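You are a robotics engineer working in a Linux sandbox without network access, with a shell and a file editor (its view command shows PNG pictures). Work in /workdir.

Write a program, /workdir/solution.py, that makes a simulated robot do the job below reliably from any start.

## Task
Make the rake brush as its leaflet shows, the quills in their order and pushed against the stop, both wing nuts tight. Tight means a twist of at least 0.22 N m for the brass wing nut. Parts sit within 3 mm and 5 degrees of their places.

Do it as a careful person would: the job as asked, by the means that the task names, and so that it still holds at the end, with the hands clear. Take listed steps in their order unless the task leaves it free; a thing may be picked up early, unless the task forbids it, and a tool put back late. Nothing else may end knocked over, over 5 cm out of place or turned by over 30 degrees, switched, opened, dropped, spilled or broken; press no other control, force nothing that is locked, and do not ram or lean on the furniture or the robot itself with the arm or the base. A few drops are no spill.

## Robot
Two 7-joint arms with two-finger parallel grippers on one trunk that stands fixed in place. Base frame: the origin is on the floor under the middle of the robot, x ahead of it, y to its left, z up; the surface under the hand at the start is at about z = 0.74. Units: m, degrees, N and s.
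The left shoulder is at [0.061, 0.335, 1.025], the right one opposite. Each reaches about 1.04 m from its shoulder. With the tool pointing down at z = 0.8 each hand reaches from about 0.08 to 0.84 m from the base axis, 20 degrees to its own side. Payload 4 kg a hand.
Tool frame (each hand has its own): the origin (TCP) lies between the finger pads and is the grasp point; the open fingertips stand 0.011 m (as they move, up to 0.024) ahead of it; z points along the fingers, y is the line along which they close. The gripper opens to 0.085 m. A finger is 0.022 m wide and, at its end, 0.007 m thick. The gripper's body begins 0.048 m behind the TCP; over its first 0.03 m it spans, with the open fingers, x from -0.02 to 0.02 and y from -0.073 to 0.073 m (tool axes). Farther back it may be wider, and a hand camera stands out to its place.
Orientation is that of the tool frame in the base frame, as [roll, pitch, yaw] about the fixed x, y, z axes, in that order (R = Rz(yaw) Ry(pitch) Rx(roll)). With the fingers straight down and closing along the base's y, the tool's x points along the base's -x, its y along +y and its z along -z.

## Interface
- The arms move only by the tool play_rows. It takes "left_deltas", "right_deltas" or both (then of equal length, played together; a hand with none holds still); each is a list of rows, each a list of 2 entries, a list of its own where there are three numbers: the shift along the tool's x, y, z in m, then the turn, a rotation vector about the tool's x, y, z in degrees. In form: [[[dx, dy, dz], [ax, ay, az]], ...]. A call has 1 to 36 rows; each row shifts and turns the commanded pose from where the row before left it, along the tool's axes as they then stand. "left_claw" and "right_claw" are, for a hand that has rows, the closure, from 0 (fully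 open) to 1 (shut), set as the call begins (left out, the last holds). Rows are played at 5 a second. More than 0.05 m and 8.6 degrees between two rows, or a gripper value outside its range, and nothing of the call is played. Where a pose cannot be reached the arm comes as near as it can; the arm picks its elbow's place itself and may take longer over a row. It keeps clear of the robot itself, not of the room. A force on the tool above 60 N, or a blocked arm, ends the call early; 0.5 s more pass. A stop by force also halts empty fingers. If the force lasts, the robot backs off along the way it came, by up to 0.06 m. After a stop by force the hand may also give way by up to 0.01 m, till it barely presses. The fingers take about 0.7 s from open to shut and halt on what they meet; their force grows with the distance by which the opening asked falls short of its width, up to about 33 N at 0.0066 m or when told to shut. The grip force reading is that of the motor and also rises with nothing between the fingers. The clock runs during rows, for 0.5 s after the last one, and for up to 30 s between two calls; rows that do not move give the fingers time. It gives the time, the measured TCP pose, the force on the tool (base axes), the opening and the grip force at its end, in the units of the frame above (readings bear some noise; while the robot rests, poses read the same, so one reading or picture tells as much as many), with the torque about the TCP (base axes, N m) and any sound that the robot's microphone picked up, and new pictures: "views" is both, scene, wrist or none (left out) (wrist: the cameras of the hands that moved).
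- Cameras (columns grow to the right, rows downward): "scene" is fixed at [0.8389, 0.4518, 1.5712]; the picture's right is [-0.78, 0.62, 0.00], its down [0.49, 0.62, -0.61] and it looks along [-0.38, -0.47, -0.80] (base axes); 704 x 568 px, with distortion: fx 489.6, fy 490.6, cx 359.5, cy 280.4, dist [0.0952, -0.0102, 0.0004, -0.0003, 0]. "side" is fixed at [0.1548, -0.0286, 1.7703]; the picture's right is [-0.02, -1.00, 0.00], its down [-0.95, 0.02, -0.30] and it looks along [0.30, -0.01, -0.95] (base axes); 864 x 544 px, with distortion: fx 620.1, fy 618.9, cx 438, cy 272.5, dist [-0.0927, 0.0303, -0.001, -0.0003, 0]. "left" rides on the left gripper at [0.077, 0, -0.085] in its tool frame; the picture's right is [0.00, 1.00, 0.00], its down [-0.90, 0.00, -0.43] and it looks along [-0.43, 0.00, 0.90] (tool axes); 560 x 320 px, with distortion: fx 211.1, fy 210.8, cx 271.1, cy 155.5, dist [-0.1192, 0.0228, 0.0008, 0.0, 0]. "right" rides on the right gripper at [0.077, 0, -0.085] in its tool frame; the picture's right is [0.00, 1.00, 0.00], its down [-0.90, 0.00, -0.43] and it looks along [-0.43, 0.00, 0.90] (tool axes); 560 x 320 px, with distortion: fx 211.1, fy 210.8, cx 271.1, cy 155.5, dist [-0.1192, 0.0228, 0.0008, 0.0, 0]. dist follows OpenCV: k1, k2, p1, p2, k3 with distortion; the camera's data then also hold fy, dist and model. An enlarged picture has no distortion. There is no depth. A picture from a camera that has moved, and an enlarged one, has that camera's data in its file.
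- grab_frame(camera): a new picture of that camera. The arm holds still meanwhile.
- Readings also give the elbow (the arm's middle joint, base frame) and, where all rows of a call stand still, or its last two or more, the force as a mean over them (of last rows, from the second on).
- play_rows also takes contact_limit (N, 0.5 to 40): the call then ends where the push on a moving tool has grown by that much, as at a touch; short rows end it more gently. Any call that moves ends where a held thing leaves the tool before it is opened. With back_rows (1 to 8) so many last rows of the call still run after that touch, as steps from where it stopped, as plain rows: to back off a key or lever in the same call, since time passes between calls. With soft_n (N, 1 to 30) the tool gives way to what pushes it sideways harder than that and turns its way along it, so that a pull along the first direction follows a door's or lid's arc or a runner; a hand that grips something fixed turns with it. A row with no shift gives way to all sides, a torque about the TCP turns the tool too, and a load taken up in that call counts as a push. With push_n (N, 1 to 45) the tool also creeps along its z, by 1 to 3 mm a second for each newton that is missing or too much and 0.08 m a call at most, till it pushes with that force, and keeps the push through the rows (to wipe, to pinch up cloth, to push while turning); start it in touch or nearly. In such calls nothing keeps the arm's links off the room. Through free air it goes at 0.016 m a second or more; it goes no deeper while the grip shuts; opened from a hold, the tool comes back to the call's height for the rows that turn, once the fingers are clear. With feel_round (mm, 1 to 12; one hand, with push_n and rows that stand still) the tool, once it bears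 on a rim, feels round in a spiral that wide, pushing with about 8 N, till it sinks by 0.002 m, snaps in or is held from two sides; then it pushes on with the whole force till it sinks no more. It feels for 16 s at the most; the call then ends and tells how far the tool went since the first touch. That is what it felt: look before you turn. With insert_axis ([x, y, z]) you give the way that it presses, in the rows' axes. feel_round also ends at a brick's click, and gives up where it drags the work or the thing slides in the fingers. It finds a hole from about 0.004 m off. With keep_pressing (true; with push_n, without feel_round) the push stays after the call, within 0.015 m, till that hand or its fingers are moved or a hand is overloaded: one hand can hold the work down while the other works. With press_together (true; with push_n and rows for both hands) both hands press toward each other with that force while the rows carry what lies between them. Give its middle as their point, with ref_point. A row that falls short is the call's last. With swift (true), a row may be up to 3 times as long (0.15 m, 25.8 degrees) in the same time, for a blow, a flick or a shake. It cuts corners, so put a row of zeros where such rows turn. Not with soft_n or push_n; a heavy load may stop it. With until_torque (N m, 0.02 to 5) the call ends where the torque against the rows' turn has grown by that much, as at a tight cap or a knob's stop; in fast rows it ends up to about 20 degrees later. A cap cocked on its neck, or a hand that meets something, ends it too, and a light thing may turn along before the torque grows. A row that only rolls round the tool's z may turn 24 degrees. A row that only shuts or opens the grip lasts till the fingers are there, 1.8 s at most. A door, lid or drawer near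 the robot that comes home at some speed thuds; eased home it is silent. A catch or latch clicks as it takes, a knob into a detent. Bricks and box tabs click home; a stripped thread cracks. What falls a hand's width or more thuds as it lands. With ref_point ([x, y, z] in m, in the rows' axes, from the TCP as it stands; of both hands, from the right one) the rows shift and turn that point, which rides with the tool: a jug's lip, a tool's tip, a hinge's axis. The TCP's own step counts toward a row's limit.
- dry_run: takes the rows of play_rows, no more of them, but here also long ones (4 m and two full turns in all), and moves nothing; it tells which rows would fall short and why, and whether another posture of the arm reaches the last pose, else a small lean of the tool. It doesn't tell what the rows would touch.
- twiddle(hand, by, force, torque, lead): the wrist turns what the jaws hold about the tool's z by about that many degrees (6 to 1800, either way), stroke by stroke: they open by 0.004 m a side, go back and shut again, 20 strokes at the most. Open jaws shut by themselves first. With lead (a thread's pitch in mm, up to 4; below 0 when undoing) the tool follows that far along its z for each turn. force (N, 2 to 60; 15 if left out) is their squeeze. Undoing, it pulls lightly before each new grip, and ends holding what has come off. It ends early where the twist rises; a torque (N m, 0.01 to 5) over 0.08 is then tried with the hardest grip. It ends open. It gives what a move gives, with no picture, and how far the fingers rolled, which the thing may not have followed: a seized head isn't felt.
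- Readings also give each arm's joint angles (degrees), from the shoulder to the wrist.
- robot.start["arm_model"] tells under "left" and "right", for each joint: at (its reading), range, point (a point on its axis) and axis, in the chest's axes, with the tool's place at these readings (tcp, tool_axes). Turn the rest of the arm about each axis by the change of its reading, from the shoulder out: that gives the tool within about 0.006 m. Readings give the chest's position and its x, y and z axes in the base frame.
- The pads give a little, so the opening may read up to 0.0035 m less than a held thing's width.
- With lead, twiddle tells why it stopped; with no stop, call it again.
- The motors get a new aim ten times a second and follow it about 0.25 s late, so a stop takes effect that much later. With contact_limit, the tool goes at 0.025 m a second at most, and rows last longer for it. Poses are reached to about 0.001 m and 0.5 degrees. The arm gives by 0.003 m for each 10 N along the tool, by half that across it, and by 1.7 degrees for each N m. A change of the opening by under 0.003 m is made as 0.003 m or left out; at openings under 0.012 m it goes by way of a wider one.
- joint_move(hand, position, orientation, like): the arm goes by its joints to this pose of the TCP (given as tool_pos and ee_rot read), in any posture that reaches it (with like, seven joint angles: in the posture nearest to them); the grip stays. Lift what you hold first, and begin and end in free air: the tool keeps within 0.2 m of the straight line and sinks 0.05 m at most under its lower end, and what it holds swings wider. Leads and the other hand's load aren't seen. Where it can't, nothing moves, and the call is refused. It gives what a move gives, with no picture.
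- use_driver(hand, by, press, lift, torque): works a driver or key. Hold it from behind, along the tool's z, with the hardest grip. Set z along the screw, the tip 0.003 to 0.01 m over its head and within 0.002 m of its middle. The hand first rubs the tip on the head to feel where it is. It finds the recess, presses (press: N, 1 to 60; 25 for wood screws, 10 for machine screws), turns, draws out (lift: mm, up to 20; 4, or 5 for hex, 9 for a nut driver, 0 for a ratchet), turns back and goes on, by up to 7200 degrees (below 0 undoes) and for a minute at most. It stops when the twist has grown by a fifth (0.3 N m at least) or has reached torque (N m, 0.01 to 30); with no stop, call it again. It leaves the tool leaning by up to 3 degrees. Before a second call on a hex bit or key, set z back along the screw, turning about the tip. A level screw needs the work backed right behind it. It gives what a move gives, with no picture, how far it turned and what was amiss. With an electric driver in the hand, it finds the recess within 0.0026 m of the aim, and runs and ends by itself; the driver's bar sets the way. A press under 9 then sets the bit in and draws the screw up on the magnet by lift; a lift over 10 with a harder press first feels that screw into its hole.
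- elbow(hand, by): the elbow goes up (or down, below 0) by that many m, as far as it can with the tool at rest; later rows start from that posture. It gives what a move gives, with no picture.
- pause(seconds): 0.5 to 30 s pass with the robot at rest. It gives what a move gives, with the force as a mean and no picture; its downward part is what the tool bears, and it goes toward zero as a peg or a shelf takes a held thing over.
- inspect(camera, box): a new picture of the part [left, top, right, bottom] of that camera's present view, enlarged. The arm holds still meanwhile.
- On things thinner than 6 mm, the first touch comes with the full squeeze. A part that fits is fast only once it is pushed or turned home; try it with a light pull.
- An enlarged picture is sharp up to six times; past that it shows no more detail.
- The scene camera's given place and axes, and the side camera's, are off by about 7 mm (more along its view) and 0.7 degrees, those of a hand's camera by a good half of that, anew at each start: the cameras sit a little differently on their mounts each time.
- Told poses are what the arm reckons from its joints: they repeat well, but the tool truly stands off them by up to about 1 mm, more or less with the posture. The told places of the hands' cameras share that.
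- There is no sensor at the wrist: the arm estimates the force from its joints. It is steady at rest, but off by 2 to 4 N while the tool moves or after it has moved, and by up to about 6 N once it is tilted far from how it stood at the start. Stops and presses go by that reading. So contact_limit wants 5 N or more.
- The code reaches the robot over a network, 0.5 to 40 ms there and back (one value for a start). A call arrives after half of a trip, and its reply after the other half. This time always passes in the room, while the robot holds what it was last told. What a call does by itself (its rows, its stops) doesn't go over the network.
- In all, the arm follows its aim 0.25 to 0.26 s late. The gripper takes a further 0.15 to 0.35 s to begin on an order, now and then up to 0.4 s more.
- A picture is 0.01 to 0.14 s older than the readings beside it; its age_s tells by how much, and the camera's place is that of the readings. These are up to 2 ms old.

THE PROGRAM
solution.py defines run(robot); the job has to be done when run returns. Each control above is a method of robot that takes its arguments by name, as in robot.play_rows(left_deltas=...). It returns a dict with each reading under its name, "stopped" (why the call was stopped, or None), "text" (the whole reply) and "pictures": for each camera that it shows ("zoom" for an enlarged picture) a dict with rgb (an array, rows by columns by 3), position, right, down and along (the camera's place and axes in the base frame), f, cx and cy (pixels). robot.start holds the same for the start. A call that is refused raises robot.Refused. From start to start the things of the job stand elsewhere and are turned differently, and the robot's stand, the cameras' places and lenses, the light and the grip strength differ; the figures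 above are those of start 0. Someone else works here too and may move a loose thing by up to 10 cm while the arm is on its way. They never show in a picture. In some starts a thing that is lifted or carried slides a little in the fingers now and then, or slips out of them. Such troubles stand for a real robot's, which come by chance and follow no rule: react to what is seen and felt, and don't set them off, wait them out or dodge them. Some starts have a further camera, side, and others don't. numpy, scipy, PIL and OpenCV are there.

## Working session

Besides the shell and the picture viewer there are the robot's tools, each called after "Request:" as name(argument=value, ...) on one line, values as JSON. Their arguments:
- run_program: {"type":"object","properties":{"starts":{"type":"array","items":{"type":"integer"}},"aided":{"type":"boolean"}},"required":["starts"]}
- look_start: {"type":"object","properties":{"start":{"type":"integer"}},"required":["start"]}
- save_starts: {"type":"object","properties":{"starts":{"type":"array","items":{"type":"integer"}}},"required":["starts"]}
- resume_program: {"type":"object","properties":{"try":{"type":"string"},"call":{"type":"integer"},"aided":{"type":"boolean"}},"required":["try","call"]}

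Start 0 reads:
clock: 0.0
left_tool_pos: [0.4437, 0.1198, 1.0805]
left_ee_rot: [180.0, 0.0, -179.9]
left_force: [0.0, 0.0, 0.0]
left_ft_torque: [0.0, 0.0, 0.0]
left_opening: 0.0853
left_grasp_force: 0.0
left_joint angles: [10.0, 19.6, -27.1, 78.5, 8.8, 84.0, 143.2]
left_elbow: [0.197, 0.312, 1.422]
right_tool_pos: [0.4898, -0.2358, 1.0297]
right_ee_rot: [180.0, 0.1, -180.0]
right_force: [0.0, 0.0, 0.0]
right_ft_torque: [0.0, 0.0, 0.0]
right_opening: 0.0853
right_grasp_force: 0.0
right_joint angles: [-26.3, 31.5, -63.5, 85.1, 28.3, 80.7, 141.7]
right_elbow: [0.2491, -0.433, 1.387]
chest position: [-0.0001, 0.0001, 1.0248]
chest axes: [[1.0, 0.0004, 0.0], [-0.0004, 1.0, 0.0], [0.0, 0.0, 1.0]]
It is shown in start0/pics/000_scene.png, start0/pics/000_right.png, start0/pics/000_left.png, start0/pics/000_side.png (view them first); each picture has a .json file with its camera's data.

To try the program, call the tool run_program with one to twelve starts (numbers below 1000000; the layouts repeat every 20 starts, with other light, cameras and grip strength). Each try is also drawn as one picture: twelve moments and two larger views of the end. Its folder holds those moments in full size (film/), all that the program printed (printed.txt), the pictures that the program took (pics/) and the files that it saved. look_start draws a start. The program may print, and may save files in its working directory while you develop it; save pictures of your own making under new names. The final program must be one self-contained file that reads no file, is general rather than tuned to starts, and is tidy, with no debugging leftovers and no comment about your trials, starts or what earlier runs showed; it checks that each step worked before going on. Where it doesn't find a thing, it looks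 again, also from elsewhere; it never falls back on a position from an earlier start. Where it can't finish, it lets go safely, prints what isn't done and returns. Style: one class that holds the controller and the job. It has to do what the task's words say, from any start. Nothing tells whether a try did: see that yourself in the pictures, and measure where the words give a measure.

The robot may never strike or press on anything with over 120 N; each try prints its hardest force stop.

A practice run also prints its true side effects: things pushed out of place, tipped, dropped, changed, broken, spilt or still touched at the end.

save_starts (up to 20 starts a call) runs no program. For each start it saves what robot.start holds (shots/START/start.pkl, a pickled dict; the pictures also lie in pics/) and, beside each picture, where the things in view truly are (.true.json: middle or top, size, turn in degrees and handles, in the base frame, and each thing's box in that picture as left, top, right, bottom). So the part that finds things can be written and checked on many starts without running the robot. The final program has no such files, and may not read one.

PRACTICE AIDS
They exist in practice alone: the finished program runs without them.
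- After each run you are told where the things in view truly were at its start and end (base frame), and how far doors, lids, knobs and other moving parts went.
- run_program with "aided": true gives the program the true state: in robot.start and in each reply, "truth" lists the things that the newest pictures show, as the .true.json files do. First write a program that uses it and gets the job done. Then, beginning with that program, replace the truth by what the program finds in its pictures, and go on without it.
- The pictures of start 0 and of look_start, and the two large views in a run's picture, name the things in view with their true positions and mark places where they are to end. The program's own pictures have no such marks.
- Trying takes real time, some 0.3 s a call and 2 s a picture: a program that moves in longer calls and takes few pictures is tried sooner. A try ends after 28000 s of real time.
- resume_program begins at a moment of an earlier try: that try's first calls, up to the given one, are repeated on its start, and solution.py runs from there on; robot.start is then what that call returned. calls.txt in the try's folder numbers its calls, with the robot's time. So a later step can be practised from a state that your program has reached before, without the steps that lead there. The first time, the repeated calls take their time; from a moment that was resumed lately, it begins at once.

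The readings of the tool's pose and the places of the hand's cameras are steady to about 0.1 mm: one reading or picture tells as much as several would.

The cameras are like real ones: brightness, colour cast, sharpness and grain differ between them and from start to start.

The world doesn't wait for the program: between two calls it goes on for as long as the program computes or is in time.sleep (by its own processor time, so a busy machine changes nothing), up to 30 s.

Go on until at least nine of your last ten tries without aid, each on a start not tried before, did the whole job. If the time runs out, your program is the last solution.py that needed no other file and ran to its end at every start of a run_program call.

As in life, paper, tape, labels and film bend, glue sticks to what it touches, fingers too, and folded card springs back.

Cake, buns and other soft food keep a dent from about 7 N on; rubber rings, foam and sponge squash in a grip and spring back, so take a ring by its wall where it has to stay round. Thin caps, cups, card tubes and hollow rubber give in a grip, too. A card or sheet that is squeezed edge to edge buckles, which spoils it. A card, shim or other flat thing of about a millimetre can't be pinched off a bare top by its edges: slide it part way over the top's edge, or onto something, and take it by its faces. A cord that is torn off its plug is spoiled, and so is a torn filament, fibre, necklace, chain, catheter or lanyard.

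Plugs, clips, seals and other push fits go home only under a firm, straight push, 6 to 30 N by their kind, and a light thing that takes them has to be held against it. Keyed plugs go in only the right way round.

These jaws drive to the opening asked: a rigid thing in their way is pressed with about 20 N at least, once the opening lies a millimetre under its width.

```bash
cd /workdir; ls -laR . | head -50; for f in start0/pics/*.json; do echo $f; cat $f; echo; done; nproc; free -g; python3 --version
```

```text
.:
total 16
drwxr-xr-x  4 agent agent 4096 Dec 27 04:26 .
drwxr-xr-x 22 root  root  4096 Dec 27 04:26 ..
drwxr-xr-x  2 agent agent 4096 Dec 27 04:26 pics
drwxr-xr-x  3 agent agent 4096 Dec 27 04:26 start0

./pics:
total 8
drwxr-xr-x 2 agent agent 4096 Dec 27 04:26 .
drwxr-xr-x 4 agent agent 4096 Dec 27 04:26 ..

./start0:
total 12
drwxr-xr-x 3 agent agent 4096 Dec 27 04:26 .
drwxr-xr-x 4 agent agent 4096 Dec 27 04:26 ..
drwxr-xr-x 2 agent agent 4096 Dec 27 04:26 pics

./start0/pics:
total 1956
drwxr-xr-x 2 agent agent   4096 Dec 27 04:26 .
drwxr-xr-x 3 agent agent   4096 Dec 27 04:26 ..
-rw-r--r-- 1 agent agent    268 Jan  1  1970 000_left.json
-rw-r--r-- 1 agent agent 300369 Jan  1  1970 000_left.png
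-rw-r--r-- 1 agent agent    269 Jan  1  1970 000_right.json
-rw-r--r-- 1 agent agent 310042 Jan  1  1970 000_right.png
-rw-r--r-- 1 agent agent    275 Jan  1  1970 000_scene.json
-rw-r--r-- 1 agent agent 663753 Jan  1  1970 000_scene.png
-rw-r--r-- 1 agent agent    279 Jan  1  1970 000_side.json
-rw-r--r-- 1 agent agent 693125 Jan  1  1970 000_side.png
start0/pics/000_left.json
{"position": [0.3657, 0.1194, 1.165], "right": [-0.001, 1.0, 0.0005], "down": [0.9024, 0.0007, 0.4308], "along": [0.4308, 0.0009, -0.9024], "f": 211.1, "cx": 271.1, "cy": 155.5, "fy": 210.8, "dist": [-0.1192, 0.0228, 0.0008, 0.0, 0], "model": "radial", "age_s": 0.113}
start0/pics/000_right.json
{"position": [0.4135, -0.2352, 1.1145], "right": [0.0005, 1.0, 0.0004], "down": [0.9014, -0.0007, 0.433], "along": [0.433, 0.0002, -0.9014], "f": 211.1, "cx": 271.1, "cy": 155.5, "fy": 210.8, "dist": [-0.1192, 0.0228, 0.0008, 0.0, 0], "model": "radial", "age_s": 0.082}
start0/pics/000_scene.json
{"position": [0.8389, 0.4518, 1.5712], "right": [-0.7828, 0.6222, 0.0], "down": [0.495, 0.6228, -0.6059], "along": [-0.377, -0.4743, -0.7956], "f": 489.6, "cx": 359.5, "cy": 280.4, "fy": 490.6, "dist": [0.0952, -0.0102, 0.0004, -0.0003, 0], "model": "radial", "age_s": 0.083}
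start0/pics/000_side.json
{"position": [0.1548, -0.0286, 1.7703], "right": [-0.0191, -0.9998, 0.0], "down": [-0.9541, 0.0182, -0.2989], "along": [0.2989, -0.0057, -0.9543], "f": 620.1, "cx": 438.0, "cy": 272.5, "fy": 618.9, "dist": [-0.0927, 0.0303, -0.001, -0.0003, 0], "model": "radial", "age_s": 0.086}
2
               total        used        free      shared  buff/cache   available
Mem:               3           0           3           0           0           3
Swap:              0           0           0
Python 3.13.15
```

View /workdir/start0/pics/000_scene.png

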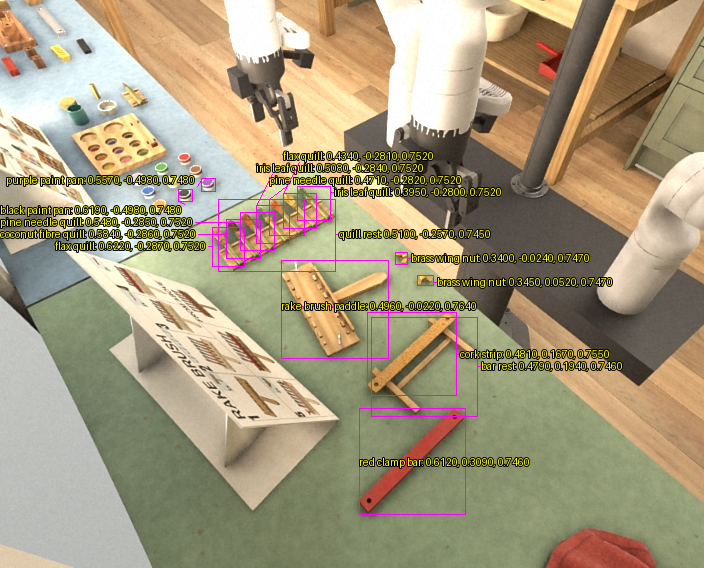

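View /workdir/start0/pics/000_right.png

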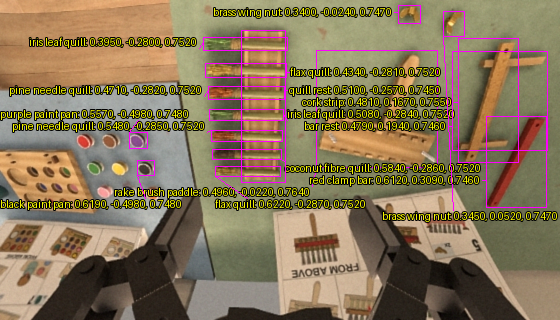

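View /workdir/start0/pics/000_left.png

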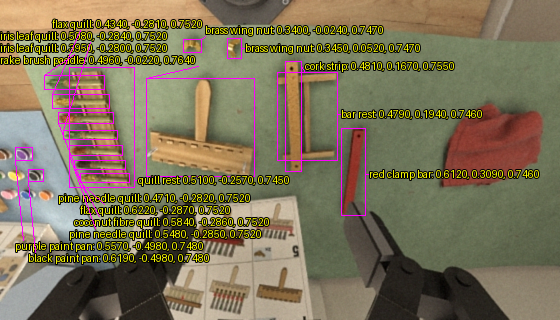

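View /workdir/start0/pics/000_side.png

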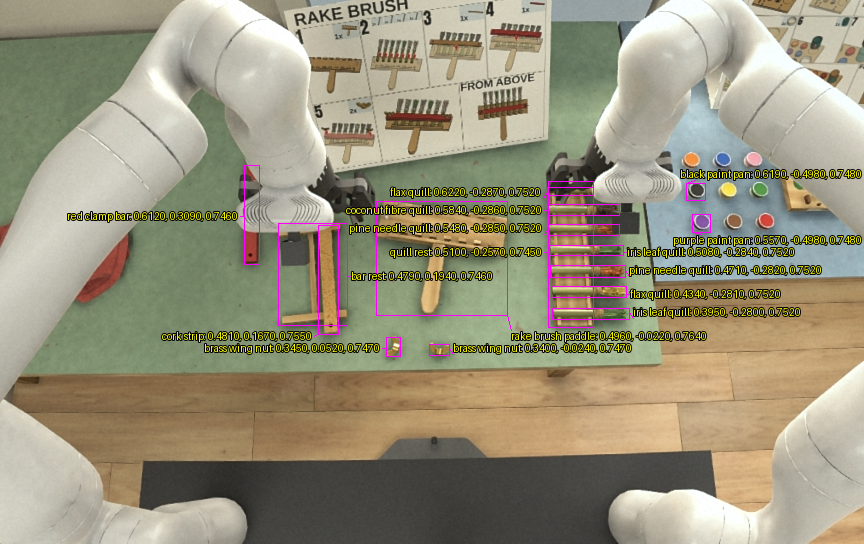

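Request:
save_starts(starts=[0,1,2,3,4,5,6,7,8,9,10,11,12,13,14,15,16,17,18,19])

```text
shots/0: start.pkl, pics/000_scene.true.json, pics/000_right.true.json, pics/000_left.true.json, pics/000_side.true.json
shots/1: start.pkl, pics/000_scene.true.json, pics/000_right.true.json, pics/000_left.true.json, pics/000_side.true.json
shots/2: start.pkl, pics/000_scene.true.json, pics/000_right.true.json, pics/000_left.true.json, pics/000_side.true.json
shots/3: start.pkl, pics/000_scene.true.json, pics/000_right.true.json, pics/000_left.true.json, pics/000_side.true.json
shots/4: start.pkl, pics/000_scene.true.json, pics/000_right.true.json, pics/000_left.true.json, pics/000_side.true.json
shots/5: start.pkl, pics/000_scene.true.json, pics/000_right.true.json, pics/000_left.true.json, pics/000_side.true.json
shots/6: start.pkl, pics/000_scene.true.json, pics/000_right.true.json, pics/000_left.true.json, pics/000_side.true.json
shots/7: start.pkl, pics/000_scene.true.json, pics/000_right.true.json, pics/000_left.true.json, pics/000_side.true.json
shots/8: start.pkl, pics/000_scene.true.json, pics/000_right.true.json, pics/000_left.true.json, pics/000_side.true.json
shots/9: start.pkl, pics/000_scene.true.json, pics/000_right.true.json, pics/000_left.true.json, pics/000_side.true.json
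shots/10: start.pkl, pics/000_scene.true.json, pics/000_right.true.json, pics/000_left.true.json, pics/000_side.true.json
shots/11: start.pkl, pics/000_scene.true.json, pics/000_right.true.json, pics/000_left.true.json, pics/000_side.true.json
shots/12: start.pkl, pics/000_scene.true.json, pics/000_right.true.json, pics/000_left.true.json, pics/000_side.true.json
shots/13: start.pkl, pics/000_scene.true.json, pics/000_right.true.json, pics/000_left.true.json, pics/000_side.true.json
shots/14: start.pkl, pics/000_scene.true.json, pics/000_right.true.json, pics/000_left.true.json, pics/000_side.true.json
shots/15: start.pkl, pics/000_scene.true.json, pics/000_right.true.json, pics/000_left.true.json, pics/000_side.true.json
shots/16: start.pkl, pics/000_scene.true.json, pics/000_right.true.json, pics/000_left.true.json, pics/000_side.true.json
shots/17: start.pkl, pics/000_scene.true.json, pics/000_right.true.json, pics/000_left.true.json, pics/000_side.true.json
shots/18: start.pkl, pics/000_scene.true.json, pics/000_right.true.json, pics/000_left.true.json, pics/000_side.true.json
shots/19: start.pkl, pics/000_scene.true.json, pics/000_right.true.json, pics/000_left.true.json, pics/000_side.true.json
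```

```bash
cd /workdir; ls -R shots/0 shots/1; cat shots/0/pics/000_scene.true.json; python3 -c "
import pickle
d=pickle.load(open('shots/0/start.pkl','rb'))
for k,v in d.items():
    if k=='pictures':
        for c,p in v.items(): print(c,{a:(b if a!='rgb' else b.shape) for a,b in p.items()})
    else: print(k,':',v)
"; pip list 2>/dev/null
```

```text
shots/0:
pics
start.pkl

shots/0/pics:
000_left.json
000_left.png
000_left.true.json
000_right.json
000_right.png
000_right.true.json
000_scene.json
000_scene.png
000_scene.true.json
000_side.json
000_side.png
000_side.true.json

shots/1:
pics
start.pkl

shots/1/pics:
000_left.json
000_left.png
000_left.true.json
000_right.json
000_right.png
000_right.true.json
000_scene.json
000_scene.png
000_scene.true.json
000_side.json
000_side.png
000_side.true.json
{"time_s": 0.0, "things": [{"name": "rake brush paddle", "centre": [0.496, -0.022, 0.764], "size": [0.224, 0.195, 0.048], "yaw": -100.0, "tilt": 0, "foot_top_z": [0.74, 0.788], "box": [281, 260, 388, 358]}, {"name": "pine needle quill", "centre": [0.471, -0.282, 0.752], "size": [0.02, 0.02, 0.127], "yaw": -2.0, "tilt": 90, "foot_top_z": [0.741, 0.763], "box": [269, 199, 304, 235]}, {"name": "flax quill", "centre": [0.622, -0.287, 0.752], "size": [0.02, 0.02, 0.127], "yaw": -2.0, "tilt": 90, "foot_top_z": [0.741, 0.763], "box": [212, 227, 244, 266]}, {"name": "iris leaf quill", "centre": [0.395, -0.28, 0.752], "size": [0.02, 0.02, 0.127], "yaw": -2.0, "tilt": 90, "foot_top_z": [0.741, 0.763], "box": [297, 186, 330, 220]}, {"name": "coconut fibre quill", "centre": [0.584, -0.286, 0.752], "size": [0.02, 0.02, 0.127], "yaw": -2.0, "tilt": 90, "foot_top_z": [0.741, 0.763], "box": [226, 219, 260, 258]}, {"name": "iris leaf quill", "centre": [0.508, -0.284, 0.752], "size": [0.02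, 0.02, 0.127], "yaw": -2.0, "tilt": 90, "foot_top_z": [0.741, 0.763], "box": [256, 205, 289, 243]}, {"name": "flax quill", "centre": [0.434, -0.281, 0.752], "size": [0.02, 0.02, 0.127], "yaw": 178.0, "tilt": 90, "foot_top_z": [0.741, 0.763], "box": [283, 193, 316, 228]}, {"name": "pine needle quill", "centre": [0.548, -0.285, 0.752], "size": [0.02, 0.02, 0.127], "yaw": 178.0, "tilt": 90, "foot_top_z": [0.741, 0.763], "box": [240, 212, 274, 250]}, {"name": "cork strip", "centre": [0.481, 0.167, 0.755], "size": [0.224, 0.022, 0.006], "yaw": 5.0, "tilt": 0, "foot_top_z": [0.752, 0.758], "box": [367, 312, 456, 395]}, {"name": "red clamp bar", "centre": [0.612, 0.309, 0.746], "size": [0.224, 0.022, 0.012], "yaw": -177.0, "tilt": 0, "foot_top_z": [0.74, 0.752], "box": [359, 408, 465, 514]}, {"name": "brass wing nut", "centre": [0.345, 0.052, 0.747], "size": [0.034, 0.014, 0.018], "yaw": 160.0, "tilt": 90, "foot_top_z": [0.74, 0.754], "box": [417, 275, 433, 285]}, {"name": "brass wing nut", "centre": [0.34, -0.024, 0.747], "size": [0.034, 0.014, 0.018], "yaw": 81.0, "tilt": 90, "foot_top_z": [0.74, 0.754], "box": [395, 252, 407, 264]}, {"name": "quill rest", "centre": [0.51, -0.257, 0.745], "size": [0.066, 0.27, 0.011], "yaw": -92.0, "tilt": 0, "foot_top_z": [0.74, 0.751], "box": [218, 199, 335, 271]}, {"name": "bar rest", "centre": [0.479, 0.194, 0.746], "size": [0.11, 0.172, 0.012], "yaw": -85.0, "tilt": 0, "foot_top_z": [0.74, 0.752], "box": [371, 317, 477, 416]}, {"name": "purple paint pan", "centre": [0.557, -0.498, 0.748], "size": [0.028, 0.028, 0.016], "yaw": -90.0, "tilt": 0, "foot_top_z": [0.74, 0.757], "box": [201, 178, 215, 191]}, {"name": "black paint pan", "centre": [0.619, -0.498, 0.748], "size": [0.028, 0.028, 0.016], "yaw": -90.0, "tilt": 0, "foot_top_z": [0.74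, 0.757], "box": [178, 189, 192, 201]}]}stopped : None
text : clock: 0.0
left_tool_pos: [0.4437, 0.1198, 1.0805]
left_ee_rot: [180.0, 0.0, -179.9]
left_force: [0.0, 0.0, 0.0]
left_ft_torque: [0.0, 0.0, 0.0]
left_opening: 0.0853
left_grasp_force: 0.0
left_joint angles: [10.0, 19.6, -27.1, 78.5, 8.8, 84.0, 143.2]
left_elbow: [0.197, 0.312, 1.422]
right_tool_pos: [0.4898, -0.2358, 1.0297]
right_ee_rot: [180.0, 0.1, -180.0]
right_force: [0.0, 0.0, 0.0]
right_ft_torque: [0.0, 0.0, 0.0]
right_opening: 0.0853
right_grasp_force: 0.0
right_joint angles: [-26.3, 31.5, -63.5, 85.1, 28.3, 80.7, 141.7]
right_elbow: [0.2491, -0.433, 1.387]
chest position: [-0.0001, 0.0001, 1.0248]
chest axes: [[1.0, 0.0004, 0.0], [-0.0004, 1.0, 0.0], [0.0, 0.0, 1.0]]
clock : 0.0
left_tool_pos : [0.4437, 0.1198, 1.0805]
left_ee_rot : [180.0, 0.0, -179.9]
left_force : [0.0, 0.0, 0.0]
left_ft_torque : [0.0, 0.0, 0.0]
left_opening : 0.0853
left_grasp_force : 0.0
left_joint angles : [10.0, 19.6, -27.1, 78.5, 8.8, 84.0, 143.2]
left_elbow : [0.197, 0.312, 1.422]
right_tool_pos : [0.4898, -0.2358, 1.0297]
right_ee_rot : [180.0, 0.1, -180.0]
right_force : [0.0, 0.0, 0.0]
right_ft_torque : [0.0, 0.0, 0.0]
right_opening : 0.0853
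right_grasp_force : 0.0
right_joint angles : [-26.3, 31.5, -63.5, 85.1, 28.3, 80.7, 141.7]
right_elbow : [0.2491, -0.433, 1.387]
chest position : [-0.0001, 0.0001, 1.0248]
chest axes : [[1.0, 0.0004, 0.0], [-0.0004, 1.0, 0.0], [0.0, 0.0, 1.0]]
scene {'position': array([0.8389, 0.4518, 1.5712]), 'right': array([-0.7828,  0.6222,  0.    ]), 'down': array([ 0.495 ,  0.6228, -0.6059]), 'along': array([-0.377 , -0.4743, -0.7956]), 'f': 489.6, 'cx': 359.5, 'cy': 280.4, 'fy': 490.6, 'dist': array([ 0.0952, -0.0102,  0.0004, -0.0003,  0.    ]), 'model': 'radial', 'age_s': 0.083, 'rgb': (568, 704, 3)}
right {'position': array([ 0.4135, -0.2352,  1.1145]), 'right': array([5.e-04, 1.e+00, 4.e-04]), 'down': array([ 9.014e-01, -7.000e-04,  4.330e-01]), 'along': array([ 4.330e-01,  2.000e-04, -9.014e-01]), 'f': 211.1, 'cx': 271.1, 'cy': 155.5, 'fy': 210.8, 'dist': array([-0.1192,  0.0228,  0.0008,  0.    ,  0.    ]), 'model': 'radial', 'age_s': 0.082, 'rgb': (320, 560, 3)}
left {'position': array([0.3657, 0.1194, 1.165 ]), 'right': array([-1.e-03,  1.e+00,  5.e-04]), 'down': array([9.024e-01, 7.000e-04, 4.308e-01]), 'along': array([ 4.308e-01,  9.000e-04, -9.024e-01]), 'f': 211.1, 'cx': 271.1, 'cy': 155.5, 'fy': 210.8, 'dist': array([-0.1192,  0.0228,  0.0008,  0.    ,  0.    ]), 'model': 'radial', 'age_s': 0.113, 'rgb': (320, 560, 3)}
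side {'position': array([ 0.1548, -0.0286,  1.7703]), 'right': array([-0.0191, -0.9998,  0.    ]), 'down': array([-0.9541,  0.0182, -0.2989]), 'along': array([ 0.2989, -0.0057, -0.9543]), 'f': 620.1, 'cx': 438.0, 'cy': 272.5, 'fy': 618.9, 'dist': array([-0.0927,  0.0303, -0.001 , -0.0003,  0.    ]), 'model': 'radial', 'age_s': 0.086, 'rgb': (544, 864, 3)}
arm_model : {'left': {'at': [10.02, 19.6, -27.14, 78.54, 8.85, 83.96, 143.23], 'range': [[-175.0, 175.0], [-126.0, 126.0], [-175.0, 175.0], [2.0, 145.0], [-175.0, 175.0], [-117.0, 117.0], [-175.0, 175.0]], 'point': [[0.06, 0.33, -0.1284], [0.0609, 0.3353, 0.0], [0.1315, 0.3293, 0.1982], [0.1974, 0.3119, 0.3974], [0.3598, 0.1828, 0.3764], [0.4441, 0.1197, 0.3652], [0.444, 0.1195, 0.1977]], 'axis': [[0.0, 0.0, -1.0], [0.174, 0.9848, 0.0], [0.3304, -0.0584, 0.942], [0.578, 0.8016, -0.153], [0.7969, -0.5948, -0.1054], [0.5981, 0.8014, -0.0001], [-0.0003, 0.0001, -1.0]], 'slides': [False, False, False, False, False, False, False], 'tcp': [0.4439, 0.1196, 0.0557], 'tool_axes': [[-1.0, -0.0006, 0.0003], [-0.0006, 1.0, 0.0001], [-0.0003, 0.0001, -1.0]]}, 'right': {'at': [-26.28, 31.49, -63.46, 85.13, 28.33, 80.7, 141.66], 'range': [[-175.0, 175.0], [-126.0, 126.0], [-175.0, 175.0], [2.0, 145.0], [-175.0, 175.0], [-117.0, 117.0], [-175.0, 175.0]], 'point': [[0.06, -0.33, -0.1284], [0.0576, -0.3348, 0.0], [0.1533, -0.3892, 0.1794], [0.2488, -0.4331, 0.3618], [0.4072, -0.301, 0.3314], [0.4892, -0.2361, 0.3144], [0.4894, -0.2359, 0.1469]], 'axis': [[0.0, 0.0, 1.0], [0.4427, 0.8967, 0.0], [-0.4684, 0.2313, -0.8527], [-0.4862, 0.7384, 0.4673], [-0.7749, -0.6115, 0.1602], [-0.6197, 0.7849, -0.0012], [-0.0019, 0.0001, 1.0]], 'slides': [False, False, False, False, False, False, False], 'tcp': [0.4896, -0.2359, 0.0049], 'tool_axes': [[-1.0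, 0.0009, -0.0019], [0.0009, 1.0, -0.0001], [0.0019, -0.0001, -1.0]]}}
```

```bash
cd /workdir; cat > truth_tab.py <<'E'
import json,glob,pickle,sys
for s in map(int,sys.argv[1:]):
    th={}
    for f in sorted(glob.glob(f'shots/{s}/pics/*.true.json')):
        for t in json.load(open(f))['things']:
            th[(t['name'],tuple(t['centre']))]=t
    d=pickle.load(open(f'shots/{s}/start.pkl','rb'))
    print('==',s,list(d['pictures']),d['left_tool_pos'],d['right_tool_pos'],d['chest position'])
    for k in sorted(th):
        t=th[k]
        print('  ',t['name'].ljust(22),t['centre'],t['size'],t['yaw'],t['tilt'],t['foot_top_z'],{a:b for a,b in t.items() if a not in('name','centre','size','yaw','tilt','foot_top_z','box')} or '')
E
python3 truth_tab.py 1 2 3 4 5 6 7 ; python3 -c "import cv2,scipy,numpy,PIL;print(cv2.__version__,scipy.__version__,numpy.__version__,PIL.__version__)"; python3 -c "import matplotlib" ; python3 -c "import torch"; which gcc g++ cc
```

```text
== 1 ['scene', 'right', 'left', 'side'] [0.536, 0.0881, 1.002] [0.4314, -0.3301, 1.0718] [0.0, -0.0002, 1.0249]
   bar rest               [0.473, 0.261, 0.746] [0.11, 0.172, 0.012] -88.0 0 [0.74, 0.752] 
   brass wing nut         [0.276, -0.13, 0.747] [0.034, 0.014, 0.018] 53.0 90 [0.74, 0.754] 
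   brass wing nut         [0.389, 0.139, 0.747] [0.034, 0.014, 0.018] -142.0 90 [0.74, 0.754] 
   coconut fibre quill    [0.531, -0.247, 0.752] [0.02, 0.02, 0.127] 1.0 90 [0.741, 0.763] 
   cork strip             [0.474, 0.233, 0.755] [0.224, 0.022, 0.006] 2.0 0 [0.752, 0.758] 
   flax quill             [0.381, -0.248, 0.752] [0.02, 0.02, 0.127] -179.0 90 [0.741, 0.763] 
   flax quill             [0.569, -0.246, 0.752] [0.02, 0.02, 0.127] 1.0 90 [0.741, 0.763] 
   iris leaf quill        [0.341, -0.249, 0.752] [0.02, 0.02, 0.127] 1.0 90 [0.741, 0.763] 
   iris leaf quill        [0.455, -0.247, 0.752] [0.02, 0.02, 0.127] 1.0 90 [0.741, 0.763] 
   pine needle quill      [0.417, -0.248, 0.752] [0.02, 0.02, 0.127] 1.0 90 [0.741, 0.763] 
   pine needle quill      [0.495, -0.247, 0.752] [0.02, 0.02, 0.127] -179.0 90 [0.741, 0.763] 
   purple paint pan       [0.507, -0.448, 0.748] [0.028, 0.028, 0.016] -90.0 0 [0.74, 0.757] 
   quill rest             [0.455, -0.221, 0.745] [0.066, 0.27, 0.011] -89.0 0 [0.74, 0.751] 
   rake brush leaflet     [0.771, 0.045, 0.873] [0.42, 0.193, 0.265] -77.0 0 [0.74, 1.005] 
   rake brush paddle      [0.417, -0.01, 0.764] [0.224, 0.195, 0.048] -92.0 0 [0.74, 0.788] 
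   red clamp bar          [0.565, 0.037, 0.746] [0.224, 0.022, 0.012] -84.0 0 [0.74, 0.752] 
== 2 ['scene', 'right', 'left', 'side'] [0.5035, 0.2064, 0.9799] [0.4268, -0.1721, 1.0636] [0.0, 0.0001, 1.0249]
   bar rest               [0.449, 0.242, 0.746] [0.11, 0.172, 0.012] -90.0 0 [0.74, 0.752] 
   brass wing nut         [0.345, 0.114, 0.747] [0.034, 0.014, 0.018] -26.0 90 [0.74, 0.754] 
   brass wing nut         [0.546, -0.124, 0.749] [0.034, 0.014, 0.018] -106.0 0 [0.74, 0.758] 
   coconut fibre quill    [0.568, -0.26, 0.752] [0.02, 0.02, 0.127] -10.0 90 [0.741, 0.763] 
   cork strip             [0.449, 0.214, 0.755] [0.224, 0.022, 0.006] 0.0 0 [0.752, 0.758] 
   flax quill             [0.42, -0.234, 0.752] [0.02, 0.02, 0.127] 170.0 90 [0.741, 0.763] 
   flax quill             [0.606, -0.266, 0.752] [0.02, 0.02, 0.127] -10.0 90 [0.741, 0.763] 
   iris leaf quill        [0.381, -0.227, 0.752] [0.02, 0.02, 0.127] -10.0 90 [0.741, 0.763] 
   iris leaf quill        [0.493, -0.246, 0.752] [0.02, 0.02, 0.127] -10.0 90 [0.741, 0.763] 
   pine needle quill      [0.456, -0.24, 0.752] [0.02, 0.02, 0.127] -10.0 90 [0.741, 0.763] 
   pine needle quill      [0.532, -0.253, 0.752] [0.02, 0.02, 0.127] 170.0 90 [0.741, 0.763] 
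   purple paint pan       [0.557, -0.448, 0.748] [0.028, 0.028, 0.016] -90.0 0 [0.74, 0.757] 
   quill rest             [0.499, -0.22, 0.745] [0.066, 0.27, 0.011] -100.0 0 [0.74, 0.751] 
   rake brush leaflet     [0.757, 0.057, 0.873] [0.42, 0.193, 0.265] -92.0 0 [0.74, 1.005] 
   rake brush paddle      [0.496, 0.012, 0.764] [0.224, 0.195, 0.048] -81.0 0 [0.74, 0.788] 
   red clamp bar          [0.455, 0.379, 0.746] [0.224, 0.022, 0.012] 12.0 0 [0.74, 0.752] 
== 3 ['scene', 'right', 'left', 'side'] [0.3762, -0.0196, 1.0256] [0.453, -0.5224, 1.0815] [0.0001, 0.0001, 1.0248]
   bar rest               [0.463, 0.097, 0.746] [0.11, 0.172, 0.012] -99.0 0 [0.74, 0.752] 
   black paint pan        [0.569, -0.598, 0.748] [0.028, 0.028, 0.016] -90.0 0 [0.74, 0.757] 
   brass wing nut         [0.291, -0.055, 0.747] [0.034, 0.014, 0.018] -72.0 90 [0.74, 0.754] 
   brass wing nut         [0.294, -0.201, 0.747] [0.034, 0.014, 0.018] -40.0 90 [0.74, 0.754] 
   brown paint pan        [0.507, -0.658, 0.748] [0.028, 0.028, 0.016] -90.0 0 [0.74, 0.757] 
   coconut fibre quill    [0.5, -0.387, 0.752] [0.02, 0.02, 0.127] -3.0 90 [0.741, 0.763] 
   cork strip             [0.459, 0.069, 0.755] [0.224, 0.022, 0.006] -9.0 0 [0.752, 0.758] 
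   flax quill             [0.35, -0.378, 0.752] [0.02, 0.02, 0.127] 177.0 90 [0.741, 0.763] 
   flax quill             [0.538, -0.389, 0.752] [0.02, 0.02, 0.127] -3.0 90 [0.741, 0.763] 
   iris leaf quill        [0.31, -0.375, 0.752] [0.02, 0.02, 0.127] -3.0 90 [0.741, 0.763] 
   iris leaf quill        [0.424, -0.382, 0.752] [0.02, 0.02, 0.127] -3.0 90 [0.741, 0.763] 
   pine needle quill      [0.386, -0.38, 0.752] [0.02, 0.02, 0.127] -3.0 90 [0.741, 0.763] 
   pine needle quill      [0.463, -0.385, 0.752] [0.02, 0.02, 0.127] 177.0 90 [0.741, 0.763] 
   purple paint pan       [0.507, -0.598, 0.748] [0.028, 0.028, 0.016] -90.0 0 [0.74, 0.757] 
   rake brush paddle      [0.439, -0.121, 0.764] [0.224, 0.195, 0.048] -91.0 0 [0.74, 0.788] 
   red clamp bar          [0.52, 0.164, 0.746] [0.224, 0.022, 0.012] 17.0 0 [0.74, 0.752] 
== 4 ['scene', 'right', 'left', 'side'] [0.5211, 0.1564, 1.034] [0.4651, -0.2824, 1.0526] [0.0002, 0.0, 1.0248]
   bar rest               [0.529, 0.195, 0.746] [0.11, 0.172, 0.012] -90.0 0 [0.74, 0.752] 
   brass wing nut         [0.352, 0.13, 0.747] [0.034, 0.014, 0.018] 39.0 90 [0.74, 0.754] 
   brass wing nut         [0.426, -0.144, 0.749] [0.034, 0.014, 0.018] -36.0 0 [0.74, 0.758] 
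   coconut fibre quill    [0.541, -0.263, 0.752] [0.02, 0.02, 0.127] -4.0 90 [0.741, 0.763] 
   cork strip             [0.529, 0.167, 0.755] [0.224, 0.022, 0.006] 0.0 0 [0.752, 0.758] 
   flax quill             [0.391, -0.254, 0.752] [0.02, 0.02, 0.127] 176.0 90 [0.741, 0.763] 
   flax quill             [0.579, -0.266, 0.752] [0.02, 0.02, 0.127] -4.0 90 [0.741, 0.763] 
   iris leaf quill        [0.351, -0.251, 0.752] [0.02, 0.02, 0.127] -4.0 90 [0.741, 0.763] 
   iris leaf quill        [0.465, -0.259, 0.752] [0.02, 0.02, 0.127] -4.0 90 [0.741, 0.763] 
   pine needle quill      [0.427, -0.256, 0.752] [0.02, 0.02, 0.127] -4.0 90 [0.741, 0.763] 
   pine needle quill      [0.504, -0.261, 0.752] [0.02, 0.02, 0.127] 176.0 90 [0.741, 0.763] 
   purple paint pan       [0.557, -0.498, 0.748] [0.028, 0.028, 0.016] -90.0 0 [0.74, 0.757] 
   quill rest             [0.467, -0.232, 0.745] [0.066, 0.27, 0.011] -94.0 0 [0.74, 0.751] 
   rake brush leaflet     [0.781, 0.047, 0.873] [0.42, 0.193, 0.265] -96.0 0 [0.74, 1.005] 
   rake brush paddle      [0.483, -0.037, 0.764] [0.224, 0.195, 0.048] -101.0 0 [0.74, 0.788] 
   red clamp bar          [0.496, 0.296, 0.746] [0.224, 0.022, 0.012] -42.0 0 [0.74, 0.752] 
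== 5 ['scene', 'right', 'left', 'side'] [0.5288, 0.1257, 0.9826] [0.471, -0.2713, 1.0263] [0.0001, -0.0001, 1.0248]
   bar rest               [0.439, 0.192, 0.746] [0.11, 0.172, 0.012] -80.0 0 [0.74, 0.752] 
   brass wing nut         [0.325, -0.152, 0.747] [0.034, 0.014, 0.018] 57.0 90 [0.74, 0.754] 
   brass wing nut         [0.343, 0.084, 0.747] [0.034, 0.014, 0.018] 59.0 90 [0.74, 0.754] 
   coconut fibre quill    [0.591, -0.25, 0.752] [0.02, 0.02, 0.127] 0.0 90 [0.741, 0.763] 
   cork strip             [0.444, 0.165, 0.755] [0.224, 0.022, 0.006] 10.0 0 [0.752, 0.758] 
   flax quill             [0.44, -0.249, 0.752] [0.02, 0.02, 0.127] 180.0 90 [0.741, 0.763] 
   flax quill             [0.629, -0.25, 0.752] [0.02, 0.02, 0.127] 0.0 90 [0.741, 0.763] 
   iris leaf quill        [0.401, -0.249, 0.752] [0.02, 0.02, 0.127] 0.0 90 [0.741, 0.763] 
   iris leaf quill        [0.515, -0.249, 0.752] [0.02, 0.02, 0.127] 0.0 90 [0.741, 0.763] 
   pine needle quill      [0.477, -0.249, 0.752] [0.02, 0.02, 0.127] 0.0 90 [0.741, 0.763] 
   pine needle quill      [0.554, -0.249, 0.752] [0.02, 0.02, 0.127] 180.0 90 [0.741, 0.763] 
   purple paint pan       [0.557, -0.498, 0.748] [0.028, 0.028, 0.016] -90.0 0 [0.74, 0.757] 
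   quill rest             [0.515, -0.223, 0.745] [0.066, 0.27, 0.011] -90.0 0 [0.74, 0.751] 
   rake brush leaflet     [0.843, -0.038, 0.873] [0.42, 0.193, 0.265] -77.0 0 [0.74, 1.005] 
   rake brush paddle      [0.516, -0.033, 0.764] [0.224, 0.195, 0.048] 158.0 0 [0.74, 0.788] 
   red clamp bar          [0.453, 0.279, 0.754] [0.224, 0.022, 0.012] -34.0 5 [0.74, 0.768] 
== 6 ['scene', 'right', 'left', 'side'] [0.5054, 0.2001, 1.026] [0.4745, -0.2648, 1.0662] [-0.0001, -0.0001, 1.0249]
   bar rest               [0.606, 0.212, 0.746] [0.11, 0.172, 0.012] -84.0 0 [0.74, 0.752] 
   black paint pan        [0.669, -0.498, 0.748] [0.028, 0.028, 0.016] -90.0 0 [0.74, 0.757] 
   brass wing nut         [0.419, 0.073, 0.747] [0.034, 0.014, 0.018] 52.0 90 [0.74, 0.754] 
   brass wing nut         [0.426, 0.003, 0.747] [0.034, 0.014, 0.018] -76.0 90 [0.74, 0.754] 
   coconut fibre quill    [0.616, -0.269, 0.752] [0.02, 0.02, 0.127] -5.0 90 [0.741, 0.763] 
   cork strip             [0.609, 0.184, 0.755] [0.224, 0.022, 0.006] 6.0 0 [0.752, 0.758] 
   flax quill             [0.466, -0.257, 0.752] [0.02, 0.02, 0.127] 175.0 90 [0.741, 0.763] 
   flax quill             [0.654, -0.273, 0.752] [0.02, 0.02, 0.127] -5.0 90 [0.741, 0.763] 
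   iris leaf quill        [0.426, -0.253, 0.752] [0.02, 0.02, 0.127] -5.0 90 [0.741, 0.763] 
   iris leaf quill        [0.54, -0.263, 0.752] [0.02, 0.02, 0.127] -5.0 90 [0.741, 0.763] 
   pine needle quill      [0.502, -0.26, 0.752] [0.02, 0.02, 0.127] -5.0 90 [0.741, 0.763] 
   pine needle quill      [0.579, -0.266, 0.752] [0.02, 0.02, 0.127] 175.0 90 [0.741, 0.763] 
   purple paint pan       [0.607, -0.498, 0.748] [0.028, 0.028, 0.016] -90.0 0 [0.74, 0.757] 
   quill rest             [0.543, -0.237, 0.745] [0.066, 0.27, 0.011] -95.0 0 [0.74, 0.751] 
   rake brush paddle      [0.59, -0.006, 0.764] [0.224, 0.195, 0.048] -7.0 0 [0.74, 0.788] 
   red clamp bar          [0.603, 0.24, 0.758] [0.224, 0.022, 0.012] 6.0 0 [0.752, 0.764] 
== 7 ['scene', 'right', 'left', 'side'] [0.4558, 0.0603, 1.0245] [0.5145, -0.2798, 0.9812] [-0.0001, -0.0, 1.0248]
   bar rest               [0.469, 0.146, 0.746] [0.11, 0.172, 0.012] -91.0 0 [0.74, 0.752] 
   black paint pan        [0.619, -0.548, 0.748] [0.028, 0.028, 0.016] -90.0 0 [0.74, 0.757] 
   brass wing nut         [0.336, 0.042, 0.747] [0.034, 0.014, 0.018] 132.0 90 [0.74, 0.754] 
   brass wing nut         [0.344, -0.056, 0.747] [0.034, 0.014, 0.018] -82.0 90 [0.74, 0.754] 
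   coconut fibre quill    [0.544, -0.352, 0.752] [0.02, 0.02, 0.127] -7.0 90 [0.741, 0.763] 
   cork strip             [0.469, 0.118, 0.755] [0.224, 0.022, 0.006] -1.0 0 [0.752, 0.758] 
   flax quill             [0.395, -0.335, 0.752] [0.02, 0.02, 0.127] 173.0 90 [0.741, 0.763] 
   flax quill             [0.582, -0.356, 0.752] [0.02, 0.02, 0.127] -7.0 90 [0.741, 0.763] 
   iris leaf quill        [0.356, -0.33, 0.752] [0.02, 0.02, 0.127] -7.0 90 [0.741, 0.763] 
   iris leaf quill        [0.469, -0.343, 0.752] [0.02, 0.02, 0.127] -7.0 90 [0.741, 0.763] 
   pine needle quill      [0.431, -0.339, 0.752] [0.02, 0.02, 0.127] -7.0 90 [0.741, 0.763] 
   pine needle quill      [0.508, -0.348, 0.752] [0.02, 0.02, 0.127] 173.0 90 [0.741, 0.763] 
   purple paint pan       [0.557, -0.548, 0.748] [0.028, 0.028, 0.016] -90.0 0 [0.74, 0.757] 
   quill rest             [0.473, -0.317, 0.745] [0.066, 0.27, 0.011] -97.0 0 [0.74, 0.751] 
   rake brush paddle      [0.494, -0.066, 0.764] [0.224, 0.195, 0.048] -5.0 0 [0.74, 0.788] 
   red clamp bar          [0.505, 0.265, 0.753] [0.224, 0.022, 0.012] -59.0 4 [0.74, 0.766] 
4.12.0 1.16.1 2.3.5 12.3.0Traceback (most recent call last):
  File "<string>", line 1, in <module>
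    import matplotlib
ModuleNotFoundError: No module named 'matplotlib'
Traceback (most recent call last):
  File "<string>", line 1, in <module>
    import torch
ModuleNotFoundError: No module named 'torch'
which: no gcc in (/usr/local/sbin:/usr/local/bin:/usr/sbin:/usr/bin:/sbin:/bin)
which: no g++ in (/usr/local/sbin:/usr/local/bin:/usr/sbin:/usr/bin:/sbin:/bin)
which: no cc in (/usr/local/sbin:/usr/local/bin:/usr/sbin:/usr/bin:/sbin:/bin)
```

```bash
cd /workdir; mkdir -p v; python3 -c "
import cv2,numpy as np
for k in range(0,20,6):
    ims=[]
    for s in range(k,k+6):
        if s<20:
            im=cv2.imread(f'shots/{s}/pics/000_scene.png'); im=cv2.resize(im,(704,568)); cv2.putText(im,str(s),(10,30),0,1,(0,0,255),2)
        else: im=np.zeros((568,704,3),np.uint8)
        ims.append(im)
    cv2.imwrite(f'v/scenes{k}.png',np.vstack([np.hstack(ims[:3]),np.hstack(ims[3:])]))
"
```

```text
(no output)
```

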